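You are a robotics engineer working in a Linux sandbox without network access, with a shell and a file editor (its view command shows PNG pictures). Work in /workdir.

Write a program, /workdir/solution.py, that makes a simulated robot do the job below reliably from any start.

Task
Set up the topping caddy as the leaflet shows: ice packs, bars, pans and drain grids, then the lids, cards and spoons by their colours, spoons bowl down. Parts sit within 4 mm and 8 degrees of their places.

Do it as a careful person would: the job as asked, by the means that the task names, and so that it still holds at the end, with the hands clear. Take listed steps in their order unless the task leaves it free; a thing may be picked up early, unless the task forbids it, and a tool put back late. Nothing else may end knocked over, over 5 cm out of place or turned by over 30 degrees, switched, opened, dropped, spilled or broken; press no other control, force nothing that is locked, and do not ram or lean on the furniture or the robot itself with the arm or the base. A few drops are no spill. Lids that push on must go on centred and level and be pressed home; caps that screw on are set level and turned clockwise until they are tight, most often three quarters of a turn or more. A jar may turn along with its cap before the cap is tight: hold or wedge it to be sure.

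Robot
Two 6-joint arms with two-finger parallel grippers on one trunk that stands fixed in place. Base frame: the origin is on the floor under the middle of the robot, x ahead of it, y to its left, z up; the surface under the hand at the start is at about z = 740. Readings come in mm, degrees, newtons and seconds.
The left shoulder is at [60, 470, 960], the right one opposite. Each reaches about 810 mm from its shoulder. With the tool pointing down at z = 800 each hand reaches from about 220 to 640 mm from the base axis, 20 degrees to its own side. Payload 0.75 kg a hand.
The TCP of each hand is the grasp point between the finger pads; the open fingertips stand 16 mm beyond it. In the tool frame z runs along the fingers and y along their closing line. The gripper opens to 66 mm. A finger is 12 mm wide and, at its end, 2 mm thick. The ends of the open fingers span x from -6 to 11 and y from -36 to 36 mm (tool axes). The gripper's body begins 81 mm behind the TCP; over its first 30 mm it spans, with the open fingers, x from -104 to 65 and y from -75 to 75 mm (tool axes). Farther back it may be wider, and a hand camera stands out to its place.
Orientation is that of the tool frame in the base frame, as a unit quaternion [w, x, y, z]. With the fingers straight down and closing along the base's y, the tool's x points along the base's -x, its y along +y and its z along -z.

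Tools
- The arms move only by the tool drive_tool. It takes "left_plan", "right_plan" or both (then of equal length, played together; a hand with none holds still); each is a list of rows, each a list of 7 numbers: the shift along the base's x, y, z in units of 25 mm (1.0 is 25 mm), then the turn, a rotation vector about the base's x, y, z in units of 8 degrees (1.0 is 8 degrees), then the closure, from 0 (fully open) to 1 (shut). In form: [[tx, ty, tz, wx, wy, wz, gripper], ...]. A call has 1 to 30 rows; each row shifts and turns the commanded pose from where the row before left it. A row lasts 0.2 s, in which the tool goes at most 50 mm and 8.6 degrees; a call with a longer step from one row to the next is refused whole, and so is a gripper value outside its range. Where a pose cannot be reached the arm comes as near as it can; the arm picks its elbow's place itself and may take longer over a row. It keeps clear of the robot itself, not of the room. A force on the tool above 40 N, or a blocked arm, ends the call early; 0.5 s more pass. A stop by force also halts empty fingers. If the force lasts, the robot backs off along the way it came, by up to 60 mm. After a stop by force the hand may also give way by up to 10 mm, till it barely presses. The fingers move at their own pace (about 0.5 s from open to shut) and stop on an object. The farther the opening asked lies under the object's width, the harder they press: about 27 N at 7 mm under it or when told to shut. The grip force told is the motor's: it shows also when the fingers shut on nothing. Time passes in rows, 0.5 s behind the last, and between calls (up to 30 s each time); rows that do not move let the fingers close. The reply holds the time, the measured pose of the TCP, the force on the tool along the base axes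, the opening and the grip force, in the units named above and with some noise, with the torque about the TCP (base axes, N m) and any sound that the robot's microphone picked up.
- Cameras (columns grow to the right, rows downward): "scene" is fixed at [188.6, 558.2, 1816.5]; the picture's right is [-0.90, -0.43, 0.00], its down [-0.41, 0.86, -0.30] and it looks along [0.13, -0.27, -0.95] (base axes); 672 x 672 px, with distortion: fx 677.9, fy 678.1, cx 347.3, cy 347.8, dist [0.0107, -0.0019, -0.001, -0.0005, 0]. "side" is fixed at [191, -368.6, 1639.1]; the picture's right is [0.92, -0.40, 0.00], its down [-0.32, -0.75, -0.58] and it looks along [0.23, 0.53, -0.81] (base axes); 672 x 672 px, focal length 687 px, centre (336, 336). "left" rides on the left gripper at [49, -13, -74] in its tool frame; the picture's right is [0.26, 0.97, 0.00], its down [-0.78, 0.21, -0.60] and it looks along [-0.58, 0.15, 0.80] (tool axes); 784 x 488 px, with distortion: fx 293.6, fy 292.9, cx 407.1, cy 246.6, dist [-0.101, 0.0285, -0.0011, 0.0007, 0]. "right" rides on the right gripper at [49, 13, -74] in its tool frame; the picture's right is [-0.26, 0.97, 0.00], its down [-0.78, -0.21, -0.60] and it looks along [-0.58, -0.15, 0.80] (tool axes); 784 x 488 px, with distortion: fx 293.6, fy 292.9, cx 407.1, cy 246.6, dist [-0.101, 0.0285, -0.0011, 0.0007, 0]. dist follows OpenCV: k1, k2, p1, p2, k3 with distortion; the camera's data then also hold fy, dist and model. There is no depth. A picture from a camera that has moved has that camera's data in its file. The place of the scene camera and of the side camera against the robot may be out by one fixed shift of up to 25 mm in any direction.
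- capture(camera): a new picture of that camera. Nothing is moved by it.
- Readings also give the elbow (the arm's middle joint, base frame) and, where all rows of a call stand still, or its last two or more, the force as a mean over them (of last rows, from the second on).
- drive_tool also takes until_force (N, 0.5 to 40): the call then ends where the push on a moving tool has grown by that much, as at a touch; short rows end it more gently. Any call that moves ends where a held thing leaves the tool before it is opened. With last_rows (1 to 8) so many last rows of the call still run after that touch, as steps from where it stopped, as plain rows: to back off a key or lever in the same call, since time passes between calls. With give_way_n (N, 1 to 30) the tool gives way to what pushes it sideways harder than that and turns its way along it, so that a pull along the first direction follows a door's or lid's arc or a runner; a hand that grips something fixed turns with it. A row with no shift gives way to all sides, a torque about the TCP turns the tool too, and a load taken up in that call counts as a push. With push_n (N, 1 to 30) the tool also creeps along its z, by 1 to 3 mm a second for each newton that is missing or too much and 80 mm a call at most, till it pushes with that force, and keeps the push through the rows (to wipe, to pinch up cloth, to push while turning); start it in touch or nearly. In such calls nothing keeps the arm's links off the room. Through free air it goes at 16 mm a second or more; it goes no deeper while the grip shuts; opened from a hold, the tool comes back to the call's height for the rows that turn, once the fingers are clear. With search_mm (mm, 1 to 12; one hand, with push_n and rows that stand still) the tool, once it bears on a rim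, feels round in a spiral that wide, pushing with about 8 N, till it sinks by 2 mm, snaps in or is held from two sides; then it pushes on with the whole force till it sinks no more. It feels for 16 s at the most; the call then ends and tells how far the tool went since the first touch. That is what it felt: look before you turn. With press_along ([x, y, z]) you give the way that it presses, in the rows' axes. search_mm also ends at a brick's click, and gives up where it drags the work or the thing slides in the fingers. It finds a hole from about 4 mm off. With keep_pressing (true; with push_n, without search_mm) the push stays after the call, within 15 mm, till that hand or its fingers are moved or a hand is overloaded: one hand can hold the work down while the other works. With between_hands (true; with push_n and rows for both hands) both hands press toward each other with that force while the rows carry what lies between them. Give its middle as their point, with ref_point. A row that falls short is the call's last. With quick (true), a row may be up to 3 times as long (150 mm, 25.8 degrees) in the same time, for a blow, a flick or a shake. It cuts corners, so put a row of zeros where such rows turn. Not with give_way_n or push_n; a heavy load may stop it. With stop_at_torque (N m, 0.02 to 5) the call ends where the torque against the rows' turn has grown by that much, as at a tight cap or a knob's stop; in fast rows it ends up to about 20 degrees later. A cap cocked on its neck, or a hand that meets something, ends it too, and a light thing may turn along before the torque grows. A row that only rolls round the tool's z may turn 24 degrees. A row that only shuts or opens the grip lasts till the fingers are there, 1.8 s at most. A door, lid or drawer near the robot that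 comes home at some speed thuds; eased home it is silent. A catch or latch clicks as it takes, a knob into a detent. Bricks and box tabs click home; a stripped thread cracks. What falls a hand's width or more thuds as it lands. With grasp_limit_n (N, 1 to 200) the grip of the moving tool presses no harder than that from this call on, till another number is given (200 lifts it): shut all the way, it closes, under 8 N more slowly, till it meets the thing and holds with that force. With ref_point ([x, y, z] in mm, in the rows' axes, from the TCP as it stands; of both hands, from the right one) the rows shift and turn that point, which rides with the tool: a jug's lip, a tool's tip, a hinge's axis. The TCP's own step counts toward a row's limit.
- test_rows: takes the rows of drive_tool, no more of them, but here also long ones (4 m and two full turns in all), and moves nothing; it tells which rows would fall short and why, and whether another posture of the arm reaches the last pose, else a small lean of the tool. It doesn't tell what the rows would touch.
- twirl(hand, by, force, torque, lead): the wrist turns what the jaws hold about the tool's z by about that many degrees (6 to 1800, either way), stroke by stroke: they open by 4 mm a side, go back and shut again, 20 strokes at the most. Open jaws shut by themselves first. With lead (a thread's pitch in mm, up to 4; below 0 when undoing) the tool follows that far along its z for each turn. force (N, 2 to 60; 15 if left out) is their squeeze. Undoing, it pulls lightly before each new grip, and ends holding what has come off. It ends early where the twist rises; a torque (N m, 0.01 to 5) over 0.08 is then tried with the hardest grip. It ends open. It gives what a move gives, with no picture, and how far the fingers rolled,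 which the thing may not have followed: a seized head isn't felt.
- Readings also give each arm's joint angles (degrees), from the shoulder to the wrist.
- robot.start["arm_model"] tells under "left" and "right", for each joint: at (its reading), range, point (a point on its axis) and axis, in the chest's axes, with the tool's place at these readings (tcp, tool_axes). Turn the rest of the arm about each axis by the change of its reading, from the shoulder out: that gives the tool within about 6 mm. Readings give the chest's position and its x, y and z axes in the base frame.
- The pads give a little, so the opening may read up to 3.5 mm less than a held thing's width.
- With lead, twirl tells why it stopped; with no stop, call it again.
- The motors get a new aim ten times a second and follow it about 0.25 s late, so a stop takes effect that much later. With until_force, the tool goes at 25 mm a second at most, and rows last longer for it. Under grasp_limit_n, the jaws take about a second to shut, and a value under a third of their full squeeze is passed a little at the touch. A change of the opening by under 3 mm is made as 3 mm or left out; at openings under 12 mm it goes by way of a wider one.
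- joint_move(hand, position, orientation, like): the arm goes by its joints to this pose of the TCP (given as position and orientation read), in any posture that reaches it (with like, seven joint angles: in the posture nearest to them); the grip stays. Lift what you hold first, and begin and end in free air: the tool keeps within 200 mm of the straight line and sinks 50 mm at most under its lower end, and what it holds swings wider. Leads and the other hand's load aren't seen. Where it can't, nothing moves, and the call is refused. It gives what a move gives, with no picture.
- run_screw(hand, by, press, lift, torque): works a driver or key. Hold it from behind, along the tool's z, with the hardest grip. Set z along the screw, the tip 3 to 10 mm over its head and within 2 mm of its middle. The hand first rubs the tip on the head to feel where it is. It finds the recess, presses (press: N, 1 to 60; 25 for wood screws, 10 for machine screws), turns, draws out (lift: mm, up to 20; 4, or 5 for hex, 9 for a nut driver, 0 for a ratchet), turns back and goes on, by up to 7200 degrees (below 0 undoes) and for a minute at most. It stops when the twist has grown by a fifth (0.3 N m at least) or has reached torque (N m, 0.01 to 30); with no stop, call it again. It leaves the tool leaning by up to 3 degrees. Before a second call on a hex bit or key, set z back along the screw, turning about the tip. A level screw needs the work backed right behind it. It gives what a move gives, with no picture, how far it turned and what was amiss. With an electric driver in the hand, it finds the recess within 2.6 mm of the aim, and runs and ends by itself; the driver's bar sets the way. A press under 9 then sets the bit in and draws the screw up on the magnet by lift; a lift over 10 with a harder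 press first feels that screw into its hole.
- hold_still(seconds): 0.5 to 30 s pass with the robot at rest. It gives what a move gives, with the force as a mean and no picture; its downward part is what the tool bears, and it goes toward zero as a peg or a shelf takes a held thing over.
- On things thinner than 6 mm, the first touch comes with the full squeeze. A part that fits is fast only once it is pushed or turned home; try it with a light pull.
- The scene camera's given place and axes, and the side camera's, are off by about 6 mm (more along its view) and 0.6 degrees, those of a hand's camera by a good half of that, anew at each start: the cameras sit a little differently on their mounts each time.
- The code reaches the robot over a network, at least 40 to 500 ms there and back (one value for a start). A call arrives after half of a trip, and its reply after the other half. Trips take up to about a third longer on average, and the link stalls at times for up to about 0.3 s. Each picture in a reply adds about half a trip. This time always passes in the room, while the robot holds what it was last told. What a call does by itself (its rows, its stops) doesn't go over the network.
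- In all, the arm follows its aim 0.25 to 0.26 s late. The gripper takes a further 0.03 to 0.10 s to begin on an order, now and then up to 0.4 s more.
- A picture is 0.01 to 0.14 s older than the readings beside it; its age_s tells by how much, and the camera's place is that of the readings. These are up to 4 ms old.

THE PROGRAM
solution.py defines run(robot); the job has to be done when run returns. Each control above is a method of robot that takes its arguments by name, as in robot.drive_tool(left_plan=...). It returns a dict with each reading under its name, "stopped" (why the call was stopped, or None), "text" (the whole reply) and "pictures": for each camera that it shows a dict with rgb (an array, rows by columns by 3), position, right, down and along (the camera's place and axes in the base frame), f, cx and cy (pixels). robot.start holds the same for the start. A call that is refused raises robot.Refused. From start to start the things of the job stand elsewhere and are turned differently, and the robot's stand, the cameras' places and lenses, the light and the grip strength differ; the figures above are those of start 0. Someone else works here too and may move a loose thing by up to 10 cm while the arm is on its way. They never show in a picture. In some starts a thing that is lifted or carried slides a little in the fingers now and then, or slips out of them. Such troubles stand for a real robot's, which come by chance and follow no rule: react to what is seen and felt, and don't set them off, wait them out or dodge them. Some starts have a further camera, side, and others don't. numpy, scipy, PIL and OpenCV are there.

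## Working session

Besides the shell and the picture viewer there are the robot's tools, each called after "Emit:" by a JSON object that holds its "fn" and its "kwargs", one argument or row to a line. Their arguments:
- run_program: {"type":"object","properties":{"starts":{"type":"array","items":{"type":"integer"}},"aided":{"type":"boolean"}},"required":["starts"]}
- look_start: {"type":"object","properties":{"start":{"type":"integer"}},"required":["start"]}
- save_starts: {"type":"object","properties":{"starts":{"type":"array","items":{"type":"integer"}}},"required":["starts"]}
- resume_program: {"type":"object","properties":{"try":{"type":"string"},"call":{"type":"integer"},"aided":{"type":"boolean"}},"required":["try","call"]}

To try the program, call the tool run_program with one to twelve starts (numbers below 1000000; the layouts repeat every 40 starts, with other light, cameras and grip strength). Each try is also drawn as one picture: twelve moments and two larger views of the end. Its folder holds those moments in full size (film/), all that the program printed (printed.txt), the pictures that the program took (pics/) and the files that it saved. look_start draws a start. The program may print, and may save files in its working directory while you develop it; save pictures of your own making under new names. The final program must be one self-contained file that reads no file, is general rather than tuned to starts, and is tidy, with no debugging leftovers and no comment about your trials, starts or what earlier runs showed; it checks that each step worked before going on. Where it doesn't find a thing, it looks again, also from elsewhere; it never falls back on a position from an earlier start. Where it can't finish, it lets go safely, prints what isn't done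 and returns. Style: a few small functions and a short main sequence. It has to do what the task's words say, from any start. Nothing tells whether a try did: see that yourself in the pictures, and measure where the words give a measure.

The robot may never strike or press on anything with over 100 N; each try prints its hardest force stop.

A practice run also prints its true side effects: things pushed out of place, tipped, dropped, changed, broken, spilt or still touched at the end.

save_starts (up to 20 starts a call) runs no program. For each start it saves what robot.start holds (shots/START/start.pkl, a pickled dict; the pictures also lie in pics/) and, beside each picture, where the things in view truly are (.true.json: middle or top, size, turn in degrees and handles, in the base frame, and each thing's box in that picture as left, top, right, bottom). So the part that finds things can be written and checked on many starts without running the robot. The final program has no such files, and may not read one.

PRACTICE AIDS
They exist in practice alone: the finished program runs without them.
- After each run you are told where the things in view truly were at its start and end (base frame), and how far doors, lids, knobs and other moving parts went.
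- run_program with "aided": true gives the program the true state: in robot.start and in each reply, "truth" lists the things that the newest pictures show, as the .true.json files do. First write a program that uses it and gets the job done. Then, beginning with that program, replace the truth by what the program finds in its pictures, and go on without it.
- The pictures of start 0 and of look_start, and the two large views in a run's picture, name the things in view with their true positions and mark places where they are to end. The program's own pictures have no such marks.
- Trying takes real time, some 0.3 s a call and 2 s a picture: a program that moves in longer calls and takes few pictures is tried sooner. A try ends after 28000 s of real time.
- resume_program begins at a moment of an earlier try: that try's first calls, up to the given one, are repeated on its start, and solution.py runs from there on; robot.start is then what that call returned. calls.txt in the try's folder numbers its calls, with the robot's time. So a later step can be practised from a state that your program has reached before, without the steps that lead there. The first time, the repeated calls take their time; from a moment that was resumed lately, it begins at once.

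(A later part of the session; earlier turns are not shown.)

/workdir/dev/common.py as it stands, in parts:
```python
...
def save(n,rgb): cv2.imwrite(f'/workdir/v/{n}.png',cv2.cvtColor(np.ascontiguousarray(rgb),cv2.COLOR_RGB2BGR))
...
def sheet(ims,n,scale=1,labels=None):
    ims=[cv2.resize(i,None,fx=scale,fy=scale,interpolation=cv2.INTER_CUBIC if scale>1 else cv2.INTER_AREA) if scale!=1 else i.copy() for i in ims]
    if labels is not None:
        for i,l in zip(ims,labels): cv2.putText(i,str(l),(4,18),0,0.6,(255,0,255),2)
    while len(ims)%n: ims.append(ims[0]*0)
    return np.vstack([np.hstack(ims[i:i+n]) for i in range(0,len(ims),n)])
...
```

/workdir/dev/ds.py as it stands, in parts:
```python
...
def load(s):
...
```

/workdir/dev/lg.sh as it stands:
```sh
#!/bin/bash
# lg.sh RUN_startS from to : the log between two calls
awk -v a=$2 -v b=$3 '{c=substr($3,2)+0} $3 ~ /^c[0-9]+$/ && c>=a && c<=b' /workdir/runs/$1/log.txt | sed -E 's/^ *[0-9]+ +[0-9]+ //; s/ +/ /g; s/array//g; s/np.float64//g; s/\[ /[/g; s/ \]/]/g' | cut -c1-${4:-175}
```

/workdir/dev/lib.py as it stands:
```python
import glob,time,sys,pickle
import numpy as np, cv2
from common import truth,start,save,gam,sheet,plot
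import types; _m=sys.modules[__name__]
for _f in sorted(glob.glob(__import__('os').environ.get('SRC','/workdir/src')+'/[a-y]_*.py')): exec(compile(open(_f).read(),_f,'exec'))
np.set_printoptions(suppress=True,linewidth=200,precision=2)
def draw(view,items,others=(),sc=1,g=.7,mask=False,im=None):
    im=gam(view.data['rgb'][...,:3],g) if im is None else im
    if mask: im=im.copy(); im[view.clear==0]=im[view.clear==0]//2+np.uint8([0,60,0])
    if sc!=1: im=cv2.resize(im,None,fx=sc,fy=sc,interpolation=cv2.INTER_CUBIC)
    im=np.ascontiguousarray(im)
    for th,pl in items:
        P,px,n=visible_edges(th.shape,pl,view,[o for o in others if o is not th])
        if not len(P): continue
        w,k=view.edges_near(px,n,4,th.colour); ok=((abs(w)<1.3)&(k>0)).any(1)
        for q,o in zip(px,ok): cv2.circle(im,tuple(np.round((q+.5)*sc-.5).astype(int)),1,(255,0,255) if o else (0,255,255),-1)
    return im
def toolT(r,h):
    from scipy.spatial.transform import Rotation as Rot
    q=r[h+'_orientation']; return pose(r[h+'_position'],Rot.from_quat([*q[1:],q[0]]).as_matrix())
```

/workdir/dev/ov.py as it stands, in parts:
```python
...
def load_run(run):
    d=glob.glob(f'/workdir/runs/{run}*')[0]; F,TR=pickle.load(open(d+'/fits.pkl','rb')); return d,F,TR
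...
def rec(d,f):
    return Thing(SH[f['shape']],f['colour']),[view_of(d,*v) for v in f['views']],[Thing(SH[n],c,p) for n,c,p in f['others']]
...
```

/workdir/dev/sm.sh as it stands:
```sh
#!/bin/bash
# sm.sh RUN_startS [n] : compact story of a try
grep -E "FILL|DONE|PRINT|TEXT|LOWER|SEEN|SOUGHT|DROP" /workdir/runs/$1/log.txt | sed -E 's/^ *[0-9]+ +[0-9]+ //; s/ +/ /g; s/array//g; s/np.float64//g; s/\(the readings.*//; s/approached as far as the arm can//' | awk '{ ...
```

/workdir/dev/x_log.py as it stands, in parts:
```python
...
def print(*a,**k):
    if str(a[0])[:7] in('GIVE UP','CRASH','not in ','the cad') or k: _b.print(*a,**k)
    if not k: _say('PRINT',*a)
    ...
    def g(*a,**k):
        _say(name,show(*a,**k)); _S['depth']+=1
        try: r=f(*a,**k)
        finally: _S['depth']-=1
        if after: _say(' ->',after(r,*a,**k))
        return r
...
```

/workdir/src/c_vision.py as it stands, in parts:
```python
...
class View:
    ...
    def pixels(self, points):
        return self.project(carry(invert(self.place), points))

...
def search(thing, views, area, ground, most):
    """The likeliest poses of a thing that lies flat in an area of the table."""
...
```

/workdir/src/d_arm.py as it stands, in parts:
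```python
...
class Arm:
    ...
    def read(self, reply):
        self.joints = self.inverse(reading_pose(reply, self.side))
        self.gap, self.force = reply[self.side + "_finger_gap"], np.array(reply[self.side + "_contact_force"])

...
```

```bash
cd /workdir; dev/lg.sh 025_start8 0 16 170 | grep -v spot_caddy; cat > dev/t.py <<'E'
import pickle,sys,numpy as np
for r in ('025_start8','024_start8'):
    try: F,T=pickle.load(open(f'/workdir/runs/{r}/fits.pkl','rb'))
    except Exception as e: print(e); continue
    last=None
    for c in sorted(T):
        x=[(t['centre'],t['yaw']) for t in T[c] or [] if 'caddy' in t['name']]
        if x and x!=last and c<760: print(r,c,x); last=x
E
python dev/t.py | head -20; ls runs/025_start8; cat runs/025_start8/calls.txt | head -14 | cut -c1-200
```

```text
c1 L follow [335.7 518.6 980.] d 417 miss [-0.2 0.1 -1.5] [0.3 0.1 -0.2] q [10 -13 120 0 73 0] gap 66.0 F [3 0 1]
c2 fit#0 fingers pic [2] sup 0.93 n 303 [-1.5 -1.2 -1.8 0.2 -0.2 -0.]
c3 R follow [335.7 -518.6 980.] d 430 miss [0.6 -1.1 -1.4] [-0.2 0.1 0.] q [-10 -12 119 0 73 0] gap 66.0 F [4 0 0]
c4 fit#1 fingers pic [4] sup 0.89 n 302 [1.4 -2. -1.5 0.1 -0. -0.]
c4 survey 
c5 L follow [435.3 183.4 977.2] d 350 miss [0.2 -0.5 -1.8] [0.2 0.2 0.2] q [-38 17 84 0 69 -2] gap 66.0 F [-4 2 -1]
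c6 -> 0.85
c7 L follow [472.1 96.8 904.6] d 114 miss [0. 1.1 -1.4] [-0.1 -0. 0.2] q [-48 38 64 20 71 47] gap 66.0 F [-4 4 1]
c8 -> 0.84
c9 L follow [528.5 137. 883.2] d 72 miss [0.5 -0.9 0.8] [0. -0.3 0.] q [-30 44 57 -15 72 135] gap 66.0 F [-2 1 2]
c10 -> 0.80
c12 L follow [532.8 132.8 893.] d 31 miss [0.2 0.3 -1.] [0.3 0.2 -0.3] q [-32 35 74 -19 55 -42] gap 66.0 F [6 -4 0]
c13 -> 0.86
c14 L follow [502.1 114.4 907.8] d 14 miss [0.7 0.4 2.7] [-0.1 0.2 0.] q [-38 33 72 0 57 -113] gap 66.0 F [0 1 -3]
c15 -> 0.87
c16 L follow [335.7 518.6 980.] d 445 miss [-0.5 -1. 0.1] [0.3 -0.1 0.3] q [8 -14 120 2 73 1] gap 66.0 F [4 0 0]
025_start8 2 [([515.0, 102.0, 775.0], -88.0)]
025_start8 10 [([581.0, 119.0, 775.0], -89.0)]
025_start8 718 [([582.0, 119.0, 775.0], -89.0)]
025_start8 726 [([585.0, 122.0, 775.0], -90.0)]
024_start8 2 [([515.0, 102.0, 775.0], -88.0)]
024_start8 171 [([515.0, 100.0, 775.0], -88.0)]
calls.txt
film
film.png
fits.pkl
log.txt
moves.pkl
pics
printed.txt
solution.py
1 4.6 s drive_tool
2 4.7 s capture
3 9.7 s drive_tool
4 9.8 s capture
5 14.6 s drive_tool
6 14.8 s capture
7 21.5 s drive_tool
8 21.7 s capture
9 27.3 s drive_tool
10 27.5 s capture
11 35.7 s drive_tool
12 36.8 s drive_tool
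13 37.0 s capture
14 42.4 s drive_tool
```

```bash
cd /workdir; dev/lg.sh 025_start8 262 278 170 | grep -v "likeliest"; cat dev/ov.py | head -30
```

```text
c263 R follow [326.1 -10.8 925.4] d 41 miss [0.8 -0.8 -0.4] [0.1 0.1 -0.2] q [67 32 70 -19 70 -6] gap 66.0 F [1 3 -1]
c264 -> ('LIKELY', 'bar', [('0.75/526 gap -1', ([450., -56., 758.]), ([0. , -0.1, 1.])), ('0.62/560 gap -2', ([451., -56., 758.]), ([-0.3, 0.1, 1.]))])
c264 -> ('LIKELY', 'bar', [('0.75/522 gap -1', ([450., -56., 758.]), ([-0. , 0.1, 1.])), ('0.63/562 gap -2', ([451., -56., 758.]), ([1. , 0.1, 0.2]))])
c265 R follow [430.8 -41.1 842.2] d 136 miss [-1.1 -0. 0.2] [0.1 0.4 -0.] q [55 54 46 -16 82 -10] gap 66.0 F [-4 -4 0]
c267 R follow [381.7 -67.2 812.] d 63 miss [-1. -0.7 -0.8] [-0. 0.3 0.2] q [66 35 105 -85 39 87] gap 66.0 F [1 1 2]
c268 -> ('LIKELY', 'bar', [('0.72/207 gap -1', ([449., -56., 757.]), ([-0.1, 0.1, 1.])), ('0.66/67 gap -6', ([520., 70., 747.]), ([-0.7, -0. , -0.7]))])
c268 -> ('SOUGHT', 'bar', (([449., -56., 757.]), ([-0.1, 0.1, 1.])), 'true', [([449.0, -56.0, 758.0], -92.0, 87)])
c268 plan 
c268 -> ('PLAN', 'seat', 'left', (4.6), ([589.1, 157.3, 798. , 0. , 0. , -88.9]), 'hold', ([-0. , -29.3, 19.8, -122. , 122. , 10.7]))
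c269 R follow [335.7 -518.6 980.] d 484 miss [1.9 -0.3 1.2] [-0.1 -0. 0.1] q [-9 -12 118 -2 73 0] gap 66.0 F [4 -1 -1]
c269 pick 
c270 L follow [371.1 -49.3 797.8] d 597 miss [-2. 0.5 -1.3] [-0.1 0.2 0.3] q [-78 57 70 76 57 -68] gap 66.0 F [-1 4 2]
c272 L follow [466.3 -12.3 820.] d 107 miss [-0.3 0.7 0.2] [0. -0. 0.1] q [-48 54 52 -13 59 94] gap 66.0 F [0 0 0]
c273 fit#1002 bar pic [271, 273] sup 0.21 n 317 [1.1 1.8 -0.8 0.8 0.3 -0.4]
c273 fit#1003 bar pic [271, 273] sup 0.37 n 342 [-10.6 -3.8 -0.9 -0.4 -1.2 -0.1]
c273 fit#1004 bar pic [271, 273] sup 0.22 n 322 [1.5 -7.1 1. -2.1 0.4 0.]
c274 L follow [430.6 -27.9 839.] d 43 miss [0.6 -1. -0.6] [-0.1 -0.1 -0.1] q [-56 48 61 2 51 80] gap 66.0 F [4 -7 -1]
c275 fit#1005 bar pic [271, 273, 275] sup 0.21 n 480 [0.7 0.9 0.8 -1.2 -0.1 0.4]
c275 fit#1006 bar pic [271, 273, 275] sup 0.27 n 480 [2.5 -0.4 2.3 -1.4 -14.4 0.9]
c275 fit#1007 bar pic [271, 273, 275] sup 0.25 n 445 [0.3 -6.7 0.7 -0.7 -0.1 0.4]
c276 L follow [412.9 -41.4 836.4] d 22 miss [0.3 -0.6 0.8] [-0.4 0.1 -0.] q [-63 50 59 23 55 63] gap 66.0 F [-2 6 0]
c277 fit#1008 bar pic [271, 273, 275, 277] sup 0.19 n 614 [-0.2 0.4 -0.3 0. -0. -0.]
c277 fit#1009 bar pic [271, 273, 275, 277] sup 0.23 n 682 [2.4 -0.7 6.2 -3. -2.2 1.4]
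c277 fit#1010 bar pic [271, 273, 275, 277] sup 0.21 n 652 [0.2 1. 1.1 -1.5 -0.1 0.7]
c277 PRINT the bar is not where it was
c277 seek 
c278 L follow [412.4 -41.4 940.] d 103 miss [-0.9 0.1 -0.3] [-0.2 0. -0.3] q [-63 45 48 20 69 69] gap 66.0 F [1 -1 -1]
"""ov.py RUN fit#... : overlays of logged fits"""
from lib import *
import json
SH={s.name:s for s in(CADDY,TRAY,RAILS,ICE,BAR,PAN,GRID,LID,CARD,SPOON,HOLDER)}
def load_run(run):
    d=glob.glob(f'/workdir/runs/{run}*')[0]; F,TR=pickle.load(open(d+'/fits.pkl','rb')); return d,F,TR
def view_of(d,data,place):
    data=dict(data); data['rgb']=cv2.imread(sorted([f for f in glob.glob(d+'/pics/*.png') if '/000_' not in f],key=lambda f:int(f.split('/')[-1].split('_')[0]))[data['n']-1])[...,::-1]
    return View(data,place,[carry(invert(data['mount']),f) for p in FINGER_PIECES for f in both_fingers(p,data['gap'])])
def rec(d,f):
    return Thing(SH[f['shape']],f['colour']),[view_of(d,*v) for v in f['views']],[Thing(SH[n],c,p) for n,c,p in f['others']]
if __name__=='__main__':
    d,F,TR=load_run(sys.argv[1]); ims=[]
    for a in sys.argv[2:]:
        grp=[F[int(i)] for i in a.split('+')]; im=None
        for f in grp:
            th,vs,ot=rec(d,f); im=draw(vs[0],[(th,f['place'])],ot,im=im)
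            tr=TR.get(f['views'][0][0]['call']) or []
            print(a,th,'sup %.2f'%f['support'],to_twist(f['place']@pose(th.shape.bounds.mean(0))),[(t['centre'],t['yaw'],t['tilt']) for t in tr if f['shape'].split()[-1] in t['name']])
        cv2.putText(im,a,(4,18),0,.6,(255,255,0),2); ims.append(im)
    save('a',sheet(ims,min(2,len(ims))) if len(ims)<5 else sheet(ims,3,.7))
```

```bash
cd /workdir; dev/sm.sh 025_start1 200 | grep -vE "LOWER.*True|FILL" | cut -c1-150 | head -90
```

```text
c104 SEEN blue ice pack [-1.2 1. 0.7 0.2 -0.9 -0.5] true (([-1., 2., 0.]), 'yaw', -1.0, 'tilt', 0)
c104 DONE blue ice pack [-1.2 1. 0.7 0.2 -0.9 -0.5] true (([-1., 2., 0.]), 'yaw', -1.0, 'tilt', 0)
c158 SEEN blue ice pack [-2.1 0.8 1.8 0.4 1.3 -0.3] true (([-2., 1., 0.]), 'yaw', 0.0, 'tilt', 0)
c158 DONE blue ice pack [-2.1 0.8 1.8 0.4 1.3 -0.3] true (([-2., 1., 0.]), 'yaw', 0.0, 'tilt', 0)
c207 SEEN bar [-0.8 0.5 0.1 -0.2 0.9 0.1] true (([0., 1., 0.]), 'yaw', 0.0, 'tilt', 0)
c207 DONE bar [-0.8 0.5 0.1 -0.2 0.9 0.1] true (([0., 1., 0.]), 'yaw', 0.0, 'tilt', 0)
c234 SEEN bar [ 0.3 0.9 0.2 -0.3 1.5 0. ] true (([0., 1., 0.]), 'yaw', 0.0, 'tilt', 0)
c234 DONE bar [ 0.3 0.9 0.2 -0.3 1.5 0. ] true (([0., 1., 0.]), 'yaw', 0.0, 'tilt', 0)
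c247 DROP pan [528.8 158.2 874.4]
c247 PRINT the pan was let fall
c264 -> ('SOUGHT', 'pan', (([554., 148., 865.]), ([ 0.4, 0.3, -0.9])), 'true', [([542.0, 163.0, 833.0], 0.0, 35)])
c268 PRINT the left arm is held up
c284 PRINT the pan is not where it was
c306 -> ('SOUGHT', 'pan', None, 'true', [([542.0, 163.0, 833.0], 0.0, 35)])
c322 -> ('SOUGHT', 'pan', (([554., 146., 865.]), ([ 0.4, 0.3, -0.9])), 'true', [([542.0, 163.0, 833.0], 0.0, 35)])
c331 PRINT the pan is not where it was
c347 -> ('SOUGHT', 'pan', (([554., 148., 865.]), ([ 0.5, 0.3, -0.8])), 'true', [([542.0, 163.0, 833.0], 0.0, 35)])
c356 PRINT the pan is not where it was
c372 -> ('SOUGHT', 'pan', (([554., 148., 866.]), ([ 0.4, 0.3, -0.9])), 'true', [([542.0, 163.0, 833.0], 0.0, 35)])
c381 PRINT the pan is not where it was
c402 -> ('SOUGHT', 'pan', None, 'true', [([542.0, 163.0, 833.0], 0.0, 35)])
c418 -> ('SOUGHT', 'pan', (([554., 146., 866.]), ([ 0.4, 0.3, -0.9])), 'true', [([542.0, 163.0, 833.0], 0.0, 35)])
c427 PRINT the pan is not where it was
c443 -> ('SOUGHT', 'pan', (([554., 148., 866.]), ([ 0.4, 0.3, -0.9])), 'true', [([542.0, 163.0, 833.0], 0.0, 35)])
c452 PRINT the pan is not where it was
c468 -> ('SOUGHT', 'pan', (([554., 148., 865.]), ([ 0.4, 0.3, -0.9])), 'true', [([542.0, 163.0, 833.0], 0.0, 35)])
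c478 PRINT the pan is not where it was
c495 -> ('SOUGHT', 'pan', (([554., 148., 866.]), ([ 0.4, 0.3, -0.9])), 'true', [([542.0, 163.0, 833.0], 0.0, 35)])
c504 PRINT the pan is not where it was
c520 -> ('SOUGHT', 'pan', (([554., 148., 865.]), ([ 0.4, 0.3, -0.9])), 'true', [([542.0, 163.0, 833.0], 0.0, 35)])
c529 PRINT the pan is not where it was
c545 -> ('SOUGHT', 'pan', (([554., 146., 865.]), ([ 0.4, 0.3, -0.9])), 'true', [([542.0, 163.0, 833.0], 0.0, 35)])
c554 PRINT the pan is not where it was
c575 -> ('SOUGHT', 'pan', None, 'true', [([542.0, 163.0, 833.0], 0.0, 35)])
c595 -> ('SOUGHT', 'pan', (([554., 146., 867.]), ([ 0.4, 0.3, -0.9])), 'true', [([542.0, 163.0, 833.0], 0.0, 35)])
c599 PRINT the left arm did not get through: stopped in row 24 (left hand): the arm was blocked (forearm on something outside); the commanded pose is 
c609 PRINT the pan is not where it was
c625 -> ('SOUGHT', 'pan', (([554., 148., 866.]), ([ 0.4, 0.3, -0.9])), 'true', [([542.0, 163.0, 833.0], 0.0, 35)])
c634 PRINT the pan is not where it was
c650 -> ('SOUGHT', 'pan', (([554., 148., 866.]), ([ 0.4, 0.3, -0.9])), 'true', [([542.0, 163.0, 833.0], 0.0, 35)])
c650 PRINT GIVE UP the pan does not get into its place
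c682 SEEN pan [-1.9 1. -0. -0.1 0.1 0.1] true (([-2., 1., 0.]), 'yaw', 0.0, 'tilt', 0)
c708 SEEN pan [-1.6 0.7 -0.1 -0.1 0. 0.4] true (([-2., 1., 0.]), 'yaw', 0.0, 'tilt', 0)
c708 DONE pan [-1.6 0.7 -0.1 -0.1 0. 0.4] true (([-2., 1., 0.]), 'yaw', 0.0, 'tilt', 0)
c739 SEEN pan [-1.7 -0.8 0.2 -0. 0.1 0.4] true (([-2., -1., 0.]), 'yaw', 0.0, 'tilt', 0)
c739 DONE pan [-1.7 -0.8 0.2 -0. 0.1 0.4] true (([-2., -1., 0.]), 'yaw', 0.0, 'tilt', 0)
c854 PRINT the drain grid is not where it was
c871 -> ('SOUGHT', 'drain grid', (([ 546., -109., 757.]), ([-0., -0., 1.])), 'true', [([553.0, -108.0, 758.0], -87.0, 0)])
c999 PRINT GIVE UP the drain grid does not get into its place
c1027 SEEN drain grid [-3. -0.4 0.9 0.2 0. 0.6] true (([-3.8, -0.4, 0.5]), 'yaw', 1.0, 'tilt', 0)
c1027 DONE drain grid [-3. -0.4 0.9 0.2 0. 0.6] true (([-3.8, -0.4, 0.5]), 'yaw', 1.0, 'tilt', 0)
c1076 SEEN drain grid [-2.5 -1.1 0.6 0.2 0.3 0.4] true (([-79.8, -0.4, 0.5]), 'yaw', 1.0, 'tilt', 0)
c1076 DONE drain grid [-2.5 -1.1 0.6 0.2 0.3 0.4] true (([-79.8, -0.4, 0.5]), 'yaw', 1.0, 'tilt', 0)
c1088 PRINT the yellow lid is not where it was
c1105 -> ('SOUGHT', 'yellow lid', (([531., 472., 757.]), ([0., 0., 1.])), 'true', [([536.0, 475.0, 758.0], -90.0, 0)])
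c1329 PRINT GIVE UP the yellow lid does not get into its place
c1358 SEEN green lid [-3.4 -0. 0.4 0.4 -0.1 -0.3] true (([-3.8, -0.4, 0.5]), 'yaw', 0.0, 'tilt', 0)
c1383 SEEN green lid [-2.9 -0.2 0.3 0.4 -0.2 -0.1] true (([-2.8, -0.3, 0.5]), 'yaw', 0.0, 'tilt', 0)
c1383 DONE green lid [-2.9 -0.2 0.3 0.4 -0.2 -0.1] true (([-2.8, -0.3, 0.5]), 'yaw', 0.0, 'tilt', 0)
c1400 DROP red lid [409.2 222. 926.3]
c1400 PRINT the red lid was let fall
c1416 -> ('SOUGHT', 'red lid', (([422., 275., 792.]), ([0.2, 0.7, 0.6])), 'true', [([444.0, 169.0, 831.0], 173.0, 0)])
c1442 SEEN red lid [-3.4 0.9 1.6 -0.3 -0.9 -0.1] true (([-79.1, 1.7, 0.5]), 'yaw', 0.0, 'tilt', 0)
c1467 SEEN red lid [-3.4 -0.1 1.5 -0. -0.8 -0.2] true (([-79.1, 1.7, 0.5]), 'yaw', 0.0, 'tilt', 0)
c1492 SEEN red lid [-3.5 -0.9 1.5 -0.1 -0.8 -0.1] true (([-79.1, 1.7, 0.5]), 'yaw', 0.0, 'tilt', 0)
c1517 SEEN red lid [-3.4 -0.7 0.8 0.6 -0.2 0.1] true (([-79.1, 1.7, 0.5]), 'yaw', 0.0, 'tilt', 0)
c1542 SEEN red lid [-3.3 -1.3 1.8 -0.2 -1. 0.3] true (([-78.1, 1.8, 0.5]), 'yaw', 0.0, 'tilt', 0)
c1567 SEEN red lid [-3.4 -0.8 1.8 -0.4 -1.1 0. ] true (([-78.1, 1.8, 0.5]), 'yaw', 0.0, 'tilt', 0)
c1577 TEXT stopped in row 9 (left hand): the held thing left the tool; the commanded pose is now the measured one
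c1577 PRINT the red lid slipped out of the left hand
c1594 -> ('SOUGHT', 'red lid', (([365., 184., 836.]), ([0. , 0.1, 1. ])), 'true', [([444.0, 169.0, 831.0], 173.0, 0)])
c1619 SEEN red lid [-3.4 -0.9 1.7 -0. -1.1 0.2] true (([-78.1, 1.8, 0.5]), 'yaw', 0.0, 'tilt', 0)
c1619 DONE red lid [-3.4 -0.9 1.7 -0. -1.1 0.2] true (([-78.1, 1.8, 0.5]), 'yaw', 0.0, 'tilt', 0)
c1635 DROP yellow card [568.2 315.5 825.8]
c1635 PRINT the yellow card was let fall
c1652 -> ('SOUGHT', 'yellow card', (([553., 374., 745.]), ([-0., 1., 0.])), 'true', [([558.0, 377.0, 745.0], -113.0, 90)])
c1665 PRINT CRASH watchdog ['run', 'set_up', 'fill', 'fill', 'advance', 'g']
```

```bash
cd /workdir; for s in runs/0*_start*; do [ -f $s/log.txt ] || continue; n=$(grep -c "left the tool" $s/log.txt); g=$(grep -c "close_on" $s/log.txt); [ $g -gt 3 ] && echo -n "$(basename $s | sed s/_start/:/) $n/$g; "; done; echo; grep -h -B1 -A2 "left the tool" runs/02[0-5]_start*/log.txt | grep -E "PRINT|follow|creep|settle|go_on" | sed -E 's/^ *[0-9]+ +[0-9]+ //; s/ +/ /g' | cut -c1-130 | head -60
```

```text
010:0 0/29; 010:11 0/33; 010:23 0/35; 014:0 1/30; 014:1 0/22; 014:2 0/9; 014:3 0/29; 014:5 0/26; 014:6 0/21; 022:0 2/14; 022:1 1/14; 022:11 0/9; 022:5 0/11; 022:6 0/11; 023:0 0/9; 023:11 0/9; 023:12 1/11; 023:2 0/8; 023:5 0/8; 023:6 0/8; 024:19 0/42; 024:8 1/25; 024:9 1/10; 025:0 0/10; 025:1 1/28; 025:19 0/10; 025:2 0/32; 025:5 0/10; 025:6 0/41; 025:7 0/35; 025:8 0/7; 
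c63 R follow [365.6 -1. 799.4] d 253 miss [ 16.2 -44.6 65.8] [ 0.5 -0.8 -21. ] q [ 53 46 55 -1 82 -24] gap 0.0 F [-4 -4 -1]
c63 PRINT the bar slipped out of the right hand
c61 R creep [ 340.7 -138.7 798.2] d 30 miss [0.9 0. 0.2] [ 0.1 -0. -0.2] q [50 32 96 -1 53 52] gap 0.0 F [1 1 0]
c61 PRINT the bar slipped out of the right hand
c371 L follow [437.7 301.7 889.1] d 175 miss [ 1.8 41.9 1.8] [ -0.3 0.5 -16.4] q [-20 16 103 5 61 16] gap 0.0 F [0 1 0]
c371 PRINT the pan slipped out of the left hand
c63 R follow [321.2 -1.3 798.8] d 255 miss [ 40.1 -96.6 66.6] [ 0.4 -0.9 -30.5] q [50 34 77 3 72 12] gap 0.0 F [-1 -1 0]
c63 PRINT the bar slipped out of the right hand
c248 L follow [454.3 89. 891.2] d 252 miss [-56.6 178.2 8.7] [ 0.2 0.3 -9.8] q [-31 13 105 1 64 57] gap 0.0 F [0 0 0]
c248 PRINT the pan slipped out of the left hand
c584 L follow [511.5 100.3 878.6] d 245 miss [ 76.8 205. 18.4] [-0.3 -0.2 -2.4] q [-19 41 58 3 76 -16] gap 0.0 F [ 0 0 -3]
c584 PRINT the green lid slipped out of the left hand
c411 L follow [422.1 171.2 919.3] d 30 miss [-0.8 0.1 1.5] [-0. 0. 0.3] q [-41 25 82 4 74 -42] gap 0.0 F [ 1 0 -2]
c411 PRINT the pan slipped out of the left hand
c1577 L creep [364.1 187.2 878.8] d 30 miss [ 1.1 0.9 -0.3] [0.1 0. 0.1] q [-42 19 100 -1 60 54] gap 0.0 F [ 1 -1 -2]
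c1577 PRINT the red lid slipped out of the left hand
```

```bash
cd /workdir; for s in 2 6; do echo "=== $s"; dev/sm.sh 025_start$s 400 | grep -vE "LOWER.*True|FILL|DONE|SEEN" | sed -E 's/[][(),]//g; s/ +/ /g' | cut -c1-130 | awk '{k=$0; sub(/^c[0-9]+ /,"",k); k=substr(k,1,36); n[k]++; if(n[k]<=2) print}' | head -60; done
```

```text
=== 2
c146 DROP bar 454.2 -179. 847.2
c146 PRINT the bar was let fall
c163 -> 'SOUGHT' 'bar' 457. -210. 758. 0.1 0.1 1. 'true' 457.0 -207.0 758.0 -178.0 96
c224 TEXT heard: thud
c224 DROP bar 471.4 -243.1 869.3
c224 PRINT the bar was let fall
c241 -> 'SOUGHT' 'bar' 481. -309. 754. -0.1 -0.1 1. 'true' 481.0 -306.0 754.0 146.0 174
c260 -> 'LOWER' 'bar' np.False_ 5.1 'true' 2.1 2.3 32. 'yaw' 0.0 'tilt' 179
c261 PRINT the bar did not go in
c270 -> 'LOWER' 'bar' np.False_ 4.2 'true' 0.3 -0.3 64. 'yaw' 0.0 'tilt' 175
c271 PRINT the bar did not go in
c470 DROP drain grid 462.7 -146. 842.1
c470 PRINT the drain grid was let fall
c487 -> 'SOUGHT' 'drain grid' 425. -187. 759. -0. 0. 1. 'true' 425.0 -184.0 758.0 -87.0 0
c525 TEXT heard: thud
c525 DROP drain grid 441.4 -53.8 885.7
c525 PRINT the drain grid was let fall
c542 -> 'SOUGHT' 'drain grid' 449. -101. 766. 0.1 0.2 1. 'true' 468.0 72.0 792.0 -164.0 0
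c830 DROP green spoon 408.3 -63.9 916.7
c830 PRINT the green spoon was let fall
c843 -> 'SOUGHT' 'green spoon' None 'true' 562.0 16.0 814.0 -163.0 5
c898 PRINT GIVE UP the green spoon is not to be found
c932 DROP red spoon 385.6 -77.1 905.7
c932 PRINT the red spoon was let fall
c945 -> 'SOUGHT' 'red spoon' None 'true' 562.0 16.0 814.0 -163.0 5
c996 PRINT GIVE UP the red spoon is not to be found
c1057 -> 'SOUGHT' 'green spoon' None 'true' 562.0 16.0 814.0 -164.0 6
c1112 PRINT GIVE UP the green spoon is not to be found
c1126 -> 'SOUGHT' 'red spoon' None 'true' 562.0 16.0 814.0 -164.0 6
c1177 PRINT GIVE UP the red spoon is not to be found
c1178 PRINT not in place: green spoon red spoon
=== 6
c124 -> 'LOWER' 'blue ice pack' np.False_ 4.5 'true' None
c173 DROP bar 452.3 -169.9 833.7
c173 PRINT the bar was let fall
c190 -> 'SOUGHT' 'bar' 579. -76. 752. -0.7 0. 0.7 'true' 444.0 -243.0 772.0 -96.0 20
c199 PRINT the bar is not where it was
c216 -> 'SOUGHT' 'bar' 719. 4. 748. 0.7 0. 0.7 'true' 444.0 -243.0 772.0 -96.0 20
c216 PRINT no hand gets at the bar
c216 PRINT GIVE UP the bar does not get into its place
c229 DROP bar 456.2 -234.4 833.4
c229 PRINT the bar was let fall
c246 -> 'SOUGHT' 'bar' 448. -295. 755. -0. -0. 1. 'true' 449.0 -293.0 756.0 -91.0 0
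c289 -> 'LOWER' 'bar' False 6.9 'true' 1.6 -1.1 62. 'yaw' 0.0 'tilt' 1
c290 PRINT the bar did not go in
c294 PRINT the bar has slid in the fingers
c350 TEXT heard: thud
c350 DROP pan 452.4 353.1 884.4
c350 PRINT the pan was let fall
c367 -> 'SOUGHT' 'pan' 435. 367. 771. 0. -0. 1. 'true' 434.0 369.0 769.0 -161.0 0
c433 TEXT heard: thud
c433 DROP drain grid 451.9 -15.4 889.1
c433 PRINT the drain grid was let fall
c450 -> 'SOUGHT' 'drain grid' 446. -72. 760. -0. 0. 1. 'true' 447.0 -70.0 760.0 -92.0 0
c493 -> 'LOWER' 'drain grid' False 8.1 'true' -73.3 -0.9 0.5 'yaw' 1.0 'tilt' 0
c562 PRINT the drain grid is not where it was
c579 -> 'SOUGHT' 'drain grid' 466. -238. 758. 0. -0. 1. 'true' 453.0 56.0 792.0 -96.0 0
c598 DROP drain grid 465.7 -216.8 855.3
c598 PRINT the drain grid was let fall
c615 -> 'SOUGHT' 'drain grid' 459. -219. 758. 0. 0. 1. 'true' 453.0 56.0 792.0 -96.0 0
c704 DROP green lid 480.3 141.8 867.6
c704 PRINT the green lid was let fall
c721 -> 'SOUGHT' 'green lid' 608. 211. 773. 0. 0.3 0.9 'true' 608.0 214.0 770.0 -97.0 19
c763 DROP red lid 502.9 245.7 873.1
c763 PRINT the red lid was let fall
c780 -> 'SOUGHT' 'red lid' 531. 321. 761. -0. -0. 1. 'true' 464.0 128.0 831.0 -97.0 0
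c824 -> 'LOWER' 'yellow card' False 13.8 'true' -1.6 -1. 39. 'yaw' 0.0 'tilt' 2
c825 PRINT the yellow card did not go in
c827 PRINT the left arm is held up
c921 TEXT right hand out of reach : row 1 row 1: the arm would meet the other arm; short by 5.0 mm and 0.0 degrees
c921 PRINT the right arm did not get through: out of reach
c922 PRINT the left arm is held up
c922 PRINT GIVE UP the yellow card does not get into its place
c924 PRINT the right arm is held up
c938 DROP green card 624.9 266.3 838.5
c938 PRINT the green card was let fall
c955 -> 'SOUGHT' 'green card' 606. 253. 755. 0. 1. -0. 'true' 605.0 257.0 753.0 2.0 90
c967 PRINT the right arm is held up
c988 PRINT the green card has slid in the fingers
c1008 PRINT the green card is not where it was
c1025 -> 'SOUGHT' 'green card' 391. -83. 751. 0.2 1. 0. 'true' 393.0 -83.0 751.0 -81.0 88
c1070 PRINT the green card was lost between the hands
c1085 -> 'SOUGHT' 'green card' None 'true' 391.0 -30.0 741.0 -82.0 90
c1142 PRINT GIVE UP the green card is not to be found
c1154 DROP red card 635.2 355.2 829.9
c1154 PRINT the red card was let fall
c1171 -> 'SOUGHT' 'red card' 640. 412. 766. 0. -0.1 1. 'true' 391.0 -30.0 741.0 -82.0 90
c1282 DROP green spoon 342.3 -111.8 927.2
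c1282 PRINT the green spoon was let fall
c1295 -> 'SOUGHT' 'green spoon' None 'true' 376.0 65.0 814.0 84.0 6
c1344 PRINT GIVE UP the green spoon is not to be found
c1418 -> 'LOWER' 'yellow lid' False 7.5 'true' -0.1 -0.9 28.5 'yaw' 0.0 'tilt' 1
```

```bash
cd /workdir; for s in 7; do echo "=== $s"; dev/sm.sh 025_start$s 400 | grep -vE "LOWER.*True|FILL|DONE" | sed -E 's/[][(),]//g; s/ +/ /g' | cut -c1-130 | awk '{k=$0; sub(/^c[0-9]+ /,"",k); k=substr(k,1,36); n[k]++; if(n[k]<=2) print}' | head -70; done
```

```text
=== 7
c63 TEXT heard: thud
c63 DROP blue ice pack 534.9 -49.4 852. 
c63 PRINT the blue ice pack was let fall
c80 -> 'SOUGHT' 'blue ice pack' 565. -88. 758. 0.2 -0. 1. 'true' 569.0 -86.0 759.0 -81.0 8
c132 SEEN blue ice pack -0.6 1.8 -0. 0. 0.7 -0.2 true -1.1 1.1 0. 'yaw' 0.0 'tilt' 0
c185 SEEN blue ice pack -1.2 -0.2 1.5 0.5 2.1 0.7 true -2.1 0.8 0. 'yaw' 1.0 'tilt' 0
c198 DROP bar 411.9 -122.8 835. 
c198 PRINT the bar was let fall
c215 -> 'SOUGHT' 'bar' 444. -201. 749. 0. -0. 1. 'true' 448.0 -199.0 750.0 83.0 180
c225 PRINT the fingers met something at the bar
c329 SEEN bar -0.6 0.2 0.7 0.1 0.1 0.3 true -0.1 0.3 0. 'yaw' 1.0 'tilt' 180
c344 DROP bar 346.5 -23.9 815.2
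c344 PRINT the bar was let fall
c361 -> 'SOUGHT' 'bar' 371. -75. 758. 0.2 0.1 1. 'true' 374.0 -73.0 757.0 167.0 16
c386 SEEN bar 0.1 0.8 -0.1 0.2 -0.2 -0.2 true -0.1 1.7 0. 'yaw' 0.0 'tilt' 0
c412 SEEN pan -1.1 0.7 0.5 0.1 0. 0.5 true -1.1 0.7 0. 'yaw' 1.0 'tilt' 0
c440 SEEN pan -0.9 -0.3 0.2 0.1 -0.1 0.2 true -1.1 -0. 0. 'yaw' 1.0 'tilt' 0
c453 TEXT heard: thud
c453 DROP pan 542.1 325.3 900.5
c453 PRINT the pan was let fall
c465 -> 'SOUGHT' 'pan' None 'true' 449.0 351.0 777.0 -169.0 81
c493 -> 'SOUGHT' 'pan' 447. 349. 777. -1. 0. 0.1 'true' 449.0 351.0 777.0 -169.0 81
c503 PRINT the fingers met something at the pan
c565 SEEN pan -1.4 1.2 -0. 0.1 0.2 0.5 true -2.2 2.3 0. 'yaw' 1.0 'tilt' 0
c577 DROP drain grid 531. 110.3 868.7
c577 PRINT the drain grid was let fall
c590 -> 'SOUGHT' 'drain grid' None 'true' 520.0 37.0 815.0 -90.0 32
c644 -> 'SOUGHT' 'drain grid' 649. 478. 758. -0.6 0.2 -0.8 'true' 520.0 37.0 815.0 -90.0 32
c656 PRINT the drain grid is not where it was
c673 -> 'SOUGHT' 'drain grid' 647. 507. 765. -0.8 0.2 -0.6 'true' 520.0 37.0 815.0 -90.0 32
c685 PRINT the drain grid is not where it was
c702 -> 'SOUGHT' 'drain grid' 654. 492. 779. -0.8 0.1 0.5 'true' 520.0 37.0 815.0 -90.0 32
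c743 -> 'SOUGHT' 'drain grid' 660. 441. 771. 0.9 -0.1 0.4 'true' 520.0 37.0 815.0 -90.0 32
c808 -> 'SOUGHT' 'drain grid' 649. 409. 763. -0.8 -0.1 -0.5 'true' 520.0 37.0 815.0 -90.0 32
c842 -> 'SOUGHT' 'drain grid' None 'true' 520.0 37.0 815.0 -90.0 32
c858 -> 'SOUGHT' 'drain grid' 652. 478. 763. -0.7 0. -0.7 'true' 520.0 37.0 815.0 -90.0 32
c895 -> 'SOUGHT' 'drain grid' 659. 493. 768. 0.8 0. 0.6 'true' 520.0 37.0 815.0 -90.0 32
c944 -> 'SOUGHT' 'drain grid' 649. 431. 758. -0.7 0. -0.7 'true' 520.0 37.0 815.0 -90.0 32
c1004 PRINT GIVE UP the drain grid does not get into its place
c1053 SEEN drain grid -1.1 -0.4 0.9 0.1 0.1 0.2 true -2.1 -0. 0.5 'yaw' 1.0 'tilt' 0
c1070 DROP drain grid 435.6 -179.1 842.1
c1070 PRINT the drain grid was let fall
c1087 -> 'SOUGHT' 'drain grid' 432. -224. 758. 0. 0. 1. 'true' 520.0 37.0 815.0 -90.0 32
c1132 -> 'LOWER' 'drain grid' False 26.7 'true' -1.9 -10.7 23.5 'yaw' 1.0 'tilt' 32
c1133 PRINT the drain grid did not go in
c1141 -> 'LOWER' 'drain grid' False 24.6 'true' -1.1 0.3 0.5 'yaw' 0.0 'tilt' 0
c1142 PRINT the drain grid did not go in
c1151 -> 'LOWER' 'drain grid' False 24.5 'true' -1.1 1.3 0.5 'yaw' 1.0 'tilt' 0
c1160 -> 'LOWER' 'drain grid' False 24.7 'true' -1.1 1.3 0.5 'yaw' 1.0 'tilt' 0
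c1170 -> 'LOWER' 'drain grid' False 24.9 'true' -1.1 1.3 0.5 'yaw' 1.0 'tilt' 0
c1180 -> 'LOWER' 'drain grid' False 24.8 'true' 1.8 2.4 0.5 'yaw' 1.0 'tilt' 0
c1189 -> 'LOWER' 'drain grid' False 23.7 'true' -0.2 2.3 0.5 'yaw' 1.0 'tilt' 0
c1198 -> 'LOWER' 'drain grid' False 24.1 'true' 1.8 3.4 0.5 'yaw' 1.0 'tilt' 0
c1207 -> 'LOWER' 'drain grid' False 24.3 'true' 0.9 0.3 0.5 'yaw' 1.0 'tilt' 0
c1216 -> 'LOWER' 'drain grid' False 24.5 'true' 0.8 3.3 0.5 'yaw' 1.0 'tilt' 0
c1225 -> 'LOWER' 'drain grid' False 24.4 'true' 1.8 3.4 0.5 'yaw' 0.0 'tilt' 0
c1234 -> 'LOWER' 'drain grid' False 24.4 'true' 1.8 3.4 0.5 'yaw' 0.0 'tilt' 0
c1243 -> 'LOWER' 'drain grid' False 24.6 'true' 0.9 0.3 0.5 'yaw' 1.0 'tilt' 0
c1271 -> 'LOWER' 'drain grid' False 25.2 'true' 0.8 4.3 0.5 'yaw' 0.0 'tilt' 0
c1280 -> 'LOWER' 'drain grid' False 24.8 'true' 1.8 2.4 0.5 'yaw' 1.0 'tilt' 0
c1289 -> 'LOWER' 'drain grid' False 24.3 'true' 0.8 4.3 0.5 'yaw' 1.0 'tilt' 0
c1307 -> 'LOWER' 'drain grid' False 24.1 'true' -0.2 4.3 0.5 'yaw' 1.0 'tilt' 0
c1316 -> 'LOWER' 'drain grid' False 25.2 'true' 2.8 3.4 0.5 'yaw' 1.0 'tilt' 0
c1334 -> 'LOWER' 'drain grid' False 26.8 'true' 0.8 4.3 0.5 'yaw' 1.0 'tilt' 0
c1335 PRINT GIVE UP the drain grid does not get into its place
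c1352 DROP yellow lid 557.2 359.9 881.2
c1352 PRINT the yellow lid was let fall
c1369 -> 'SOUGHT' 'yellow lid' 550. 410. 758. -0. -0. 1. 'true' 552.0 411.0 758.0 -90.0 0
c1394 SEEN yellow lid -0.3 2.2 -0.2 -0.4 0. 0.4 true -0.2 1.7 0.5 'yaw' 1.0 'tilt' 0
c1423 SEEN green lid -0.3 1.1 0.6 -0.3 -0.2 0.4 true -0.1 1. 0.5 'yaw' 1.0 'tilt' 0
```

```bash
cd /workdir; cat > dev/q9.py <<'E'
"""q9.py : collect the logged searches (first look_over of each seek) as cases"""
from ov import *
import re
KEY={'ice pack':'ice','bar':'pan bar','pan':'topping pan','drain grid':'grid','lid':'lid','card':'card','spoon':'spoon'}
def cases(run):
    d,F,TR=load_run(run); out=[]; L=open(d+'/log.txt').read().splitlines()
    seeks=[int(re.search(r' c(\d+) ',l)[1]) for l in L if re.search(r' c\d+ +seek $',l)]
    fresh=[int(re.search(r' c(\d+) ',l)[1]) for l in L if 'let fall' in l or 'slipped out' in l or 'lost between' in l]
    for c in seeks:
        if not any(0<=c-k<3 for k in fresh): continue
        fs=[f for f in F if f['who']=='likeliest' and f['views'][0][0]['call']>c]
        if not fs: continue
        f=fs[0]; nxt=[g for g in fs if len(g['views'])==2][:1]
        out.append(dict(run=run,d=d,call=c,f=f,close=nxt[0] if nxt and nxt[0]['views'][0][0]['call']<c+20 else None,truth=[t for t in TR[f['views'][-1][0]['call']] or [] if KEY[f['shape']] in t['name']]))
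    return out
if __name__=='__main__':
    import os
    C=[]
    for r in sys.argv[1:]:
        C+=cases(r)
    old=pickle.load(open('cases.pkl','rb')) if os.path.exists('cases.pkl') else []
    C=[c for c in old if c['run'] not in sys.argv[1:]]+C
    pickle.dump(C,open('cases.pkl','wb'))
    for i,c in enumerate(C):
        o=np.array([p[:3,3] for n,_,p in c['f']['others'] if n==c['f']['shape']]).reshape(-1,3)
        free=[t for t in c['truth'] if not len(o) or np.linalg.norm(o[:,:2]-t['centre'][:2],axis=1).min()>15]
        print(i,c['run'],c['call'],c['f']['colour'],c['f']['shape'],[(t['centre'],t['yaw'],t['tilt']) for t in free])
E
cd dev; sed -i 's#runs/{run}\*#runs/{run}#' ov.py; python q9.py 025_start1 025_start2 025_start6 025_start7
```

```text
0 025_start1 247 None pan [([542.0, 163.0, 833.0], 0.0, 35)]
1 025_start1 1400 red lid []
2 025_start1 1577 red lid []
3 025_start1 1635 yellow card [([558.0, 377.0, 745.0], -113.0, 90), ([603.0, 553.0, 764.0], -90.0, 0)]
4 025_start2 146 None bar [([457.0, -207.0, 758.0], -178.0, 96)]
5 025_start2 224 None bar [([481.0, -306.0, 754.0], 146.0, 174)]
6 025_start2 470 None drain grid [([425.0, -184.0, 758.0], -87.0, 0)]
7 025_start2 525 None drain grid []
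8 025_start2 830 green spoon [([179.0, 0.0, 50.0], -5.0, 90)]
9 025_start2 932 red spoon [([179.0, 0.0, 50.0], -5.0, 90)]
10 025_start6 173 None bar [([444.0, -243.0, 772.0], -96.0, 20)]
11 025_start6 229 None bar [([444.0, -243.0, 772.0], -96.0, 20), ([449.0, -293.0, 756.0], -91.0, 0)]
12 025_start6 350 None pan [([434.0, 369.0, 769.0], -161.0, 0)]
13 025_start6 433 None drain grid [([447.0, -70.0, 760.0], -92.0, 0)]
14 025_start6 598 None drain grid []
15 025_start6 704 green lid [([608.0, 214.0, 770.0], -97.0, 19)]
16 025_start6 763 red lid []
17 025_start6 938 green card [([402.0, -36.0, 748.0], -47.0, 82), ([605.0, 257.0, 753.0], 2.0, 90)]
18 025_start6 1070 green card [([391.0, -30.0, 741.0], -82.0, 90), ([281.0, -60.0, 1.0], 84.0, 90)]
19 025_start6 1154 red card [([391.0, -30.0, 741.0], -82.0, 90), ([281.0, -60.0, 1.0], 84.0, 90)]
20 025_start6 1282 green spoon [([161.0, -144.0, 49.0], 151.0, 92)]
21 025_start7 63 blue ice pack [([569.0, -86.0, 759.0], -81.0, 8)]
22 025_start7 198 None bar [([448.0, -199.0, 750.0], 83.0, 180)]
23 025_start7 344 None bar [([374.0, -73.0, 757.0], 167.0, 16)]
24 025_start7 453 None pan [([449.0, 351.0, 777.0], -169.0, 81)]
25 025_start7 577 None drain grid [([520.0, 37.0, 815.0], -90.0, 32)]
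26 025_start7 1070 None drain grid [([520.0, 37.0, 815.0], -90.0, 32)]
27 025_start7 1352 yellow lid [([552.0, 411.0, 758.0], -90.0, 0)]
28 025_start7 1439 red lid []
```

```bash
cd /workdir/dev; cat > t.py <<'E'
from ov import *
C=pickle.load(open('cases.pkl','rb')); ims=[]
for i,at in ((0,(542,163,833)),(10,(444,-243,772)),(25,(520,37,815))):
    c=C[i]; th,vs,ot=rec(c['d'],c['f'])
    for v in vs[::2]+vs[1:2]:
        u,w=v.pixels(np.array(at,float)).astype(int); im=cv2.copyMakeBorder(gam(v.rgb,.8),200,200,200,200,0)
        ims.append(cv2.resize(im[w+100:w+300,u+100:u+300],None,fx=1.6,fy=1.6,interpolation=cv2.INTER_CUBIC) if 0<u<784 and -50<w<488 else np.zeros((320,320,3),np.uint8))
save('a',sheet(ims,4))
E
python t.py
```

```text
(no output)
```

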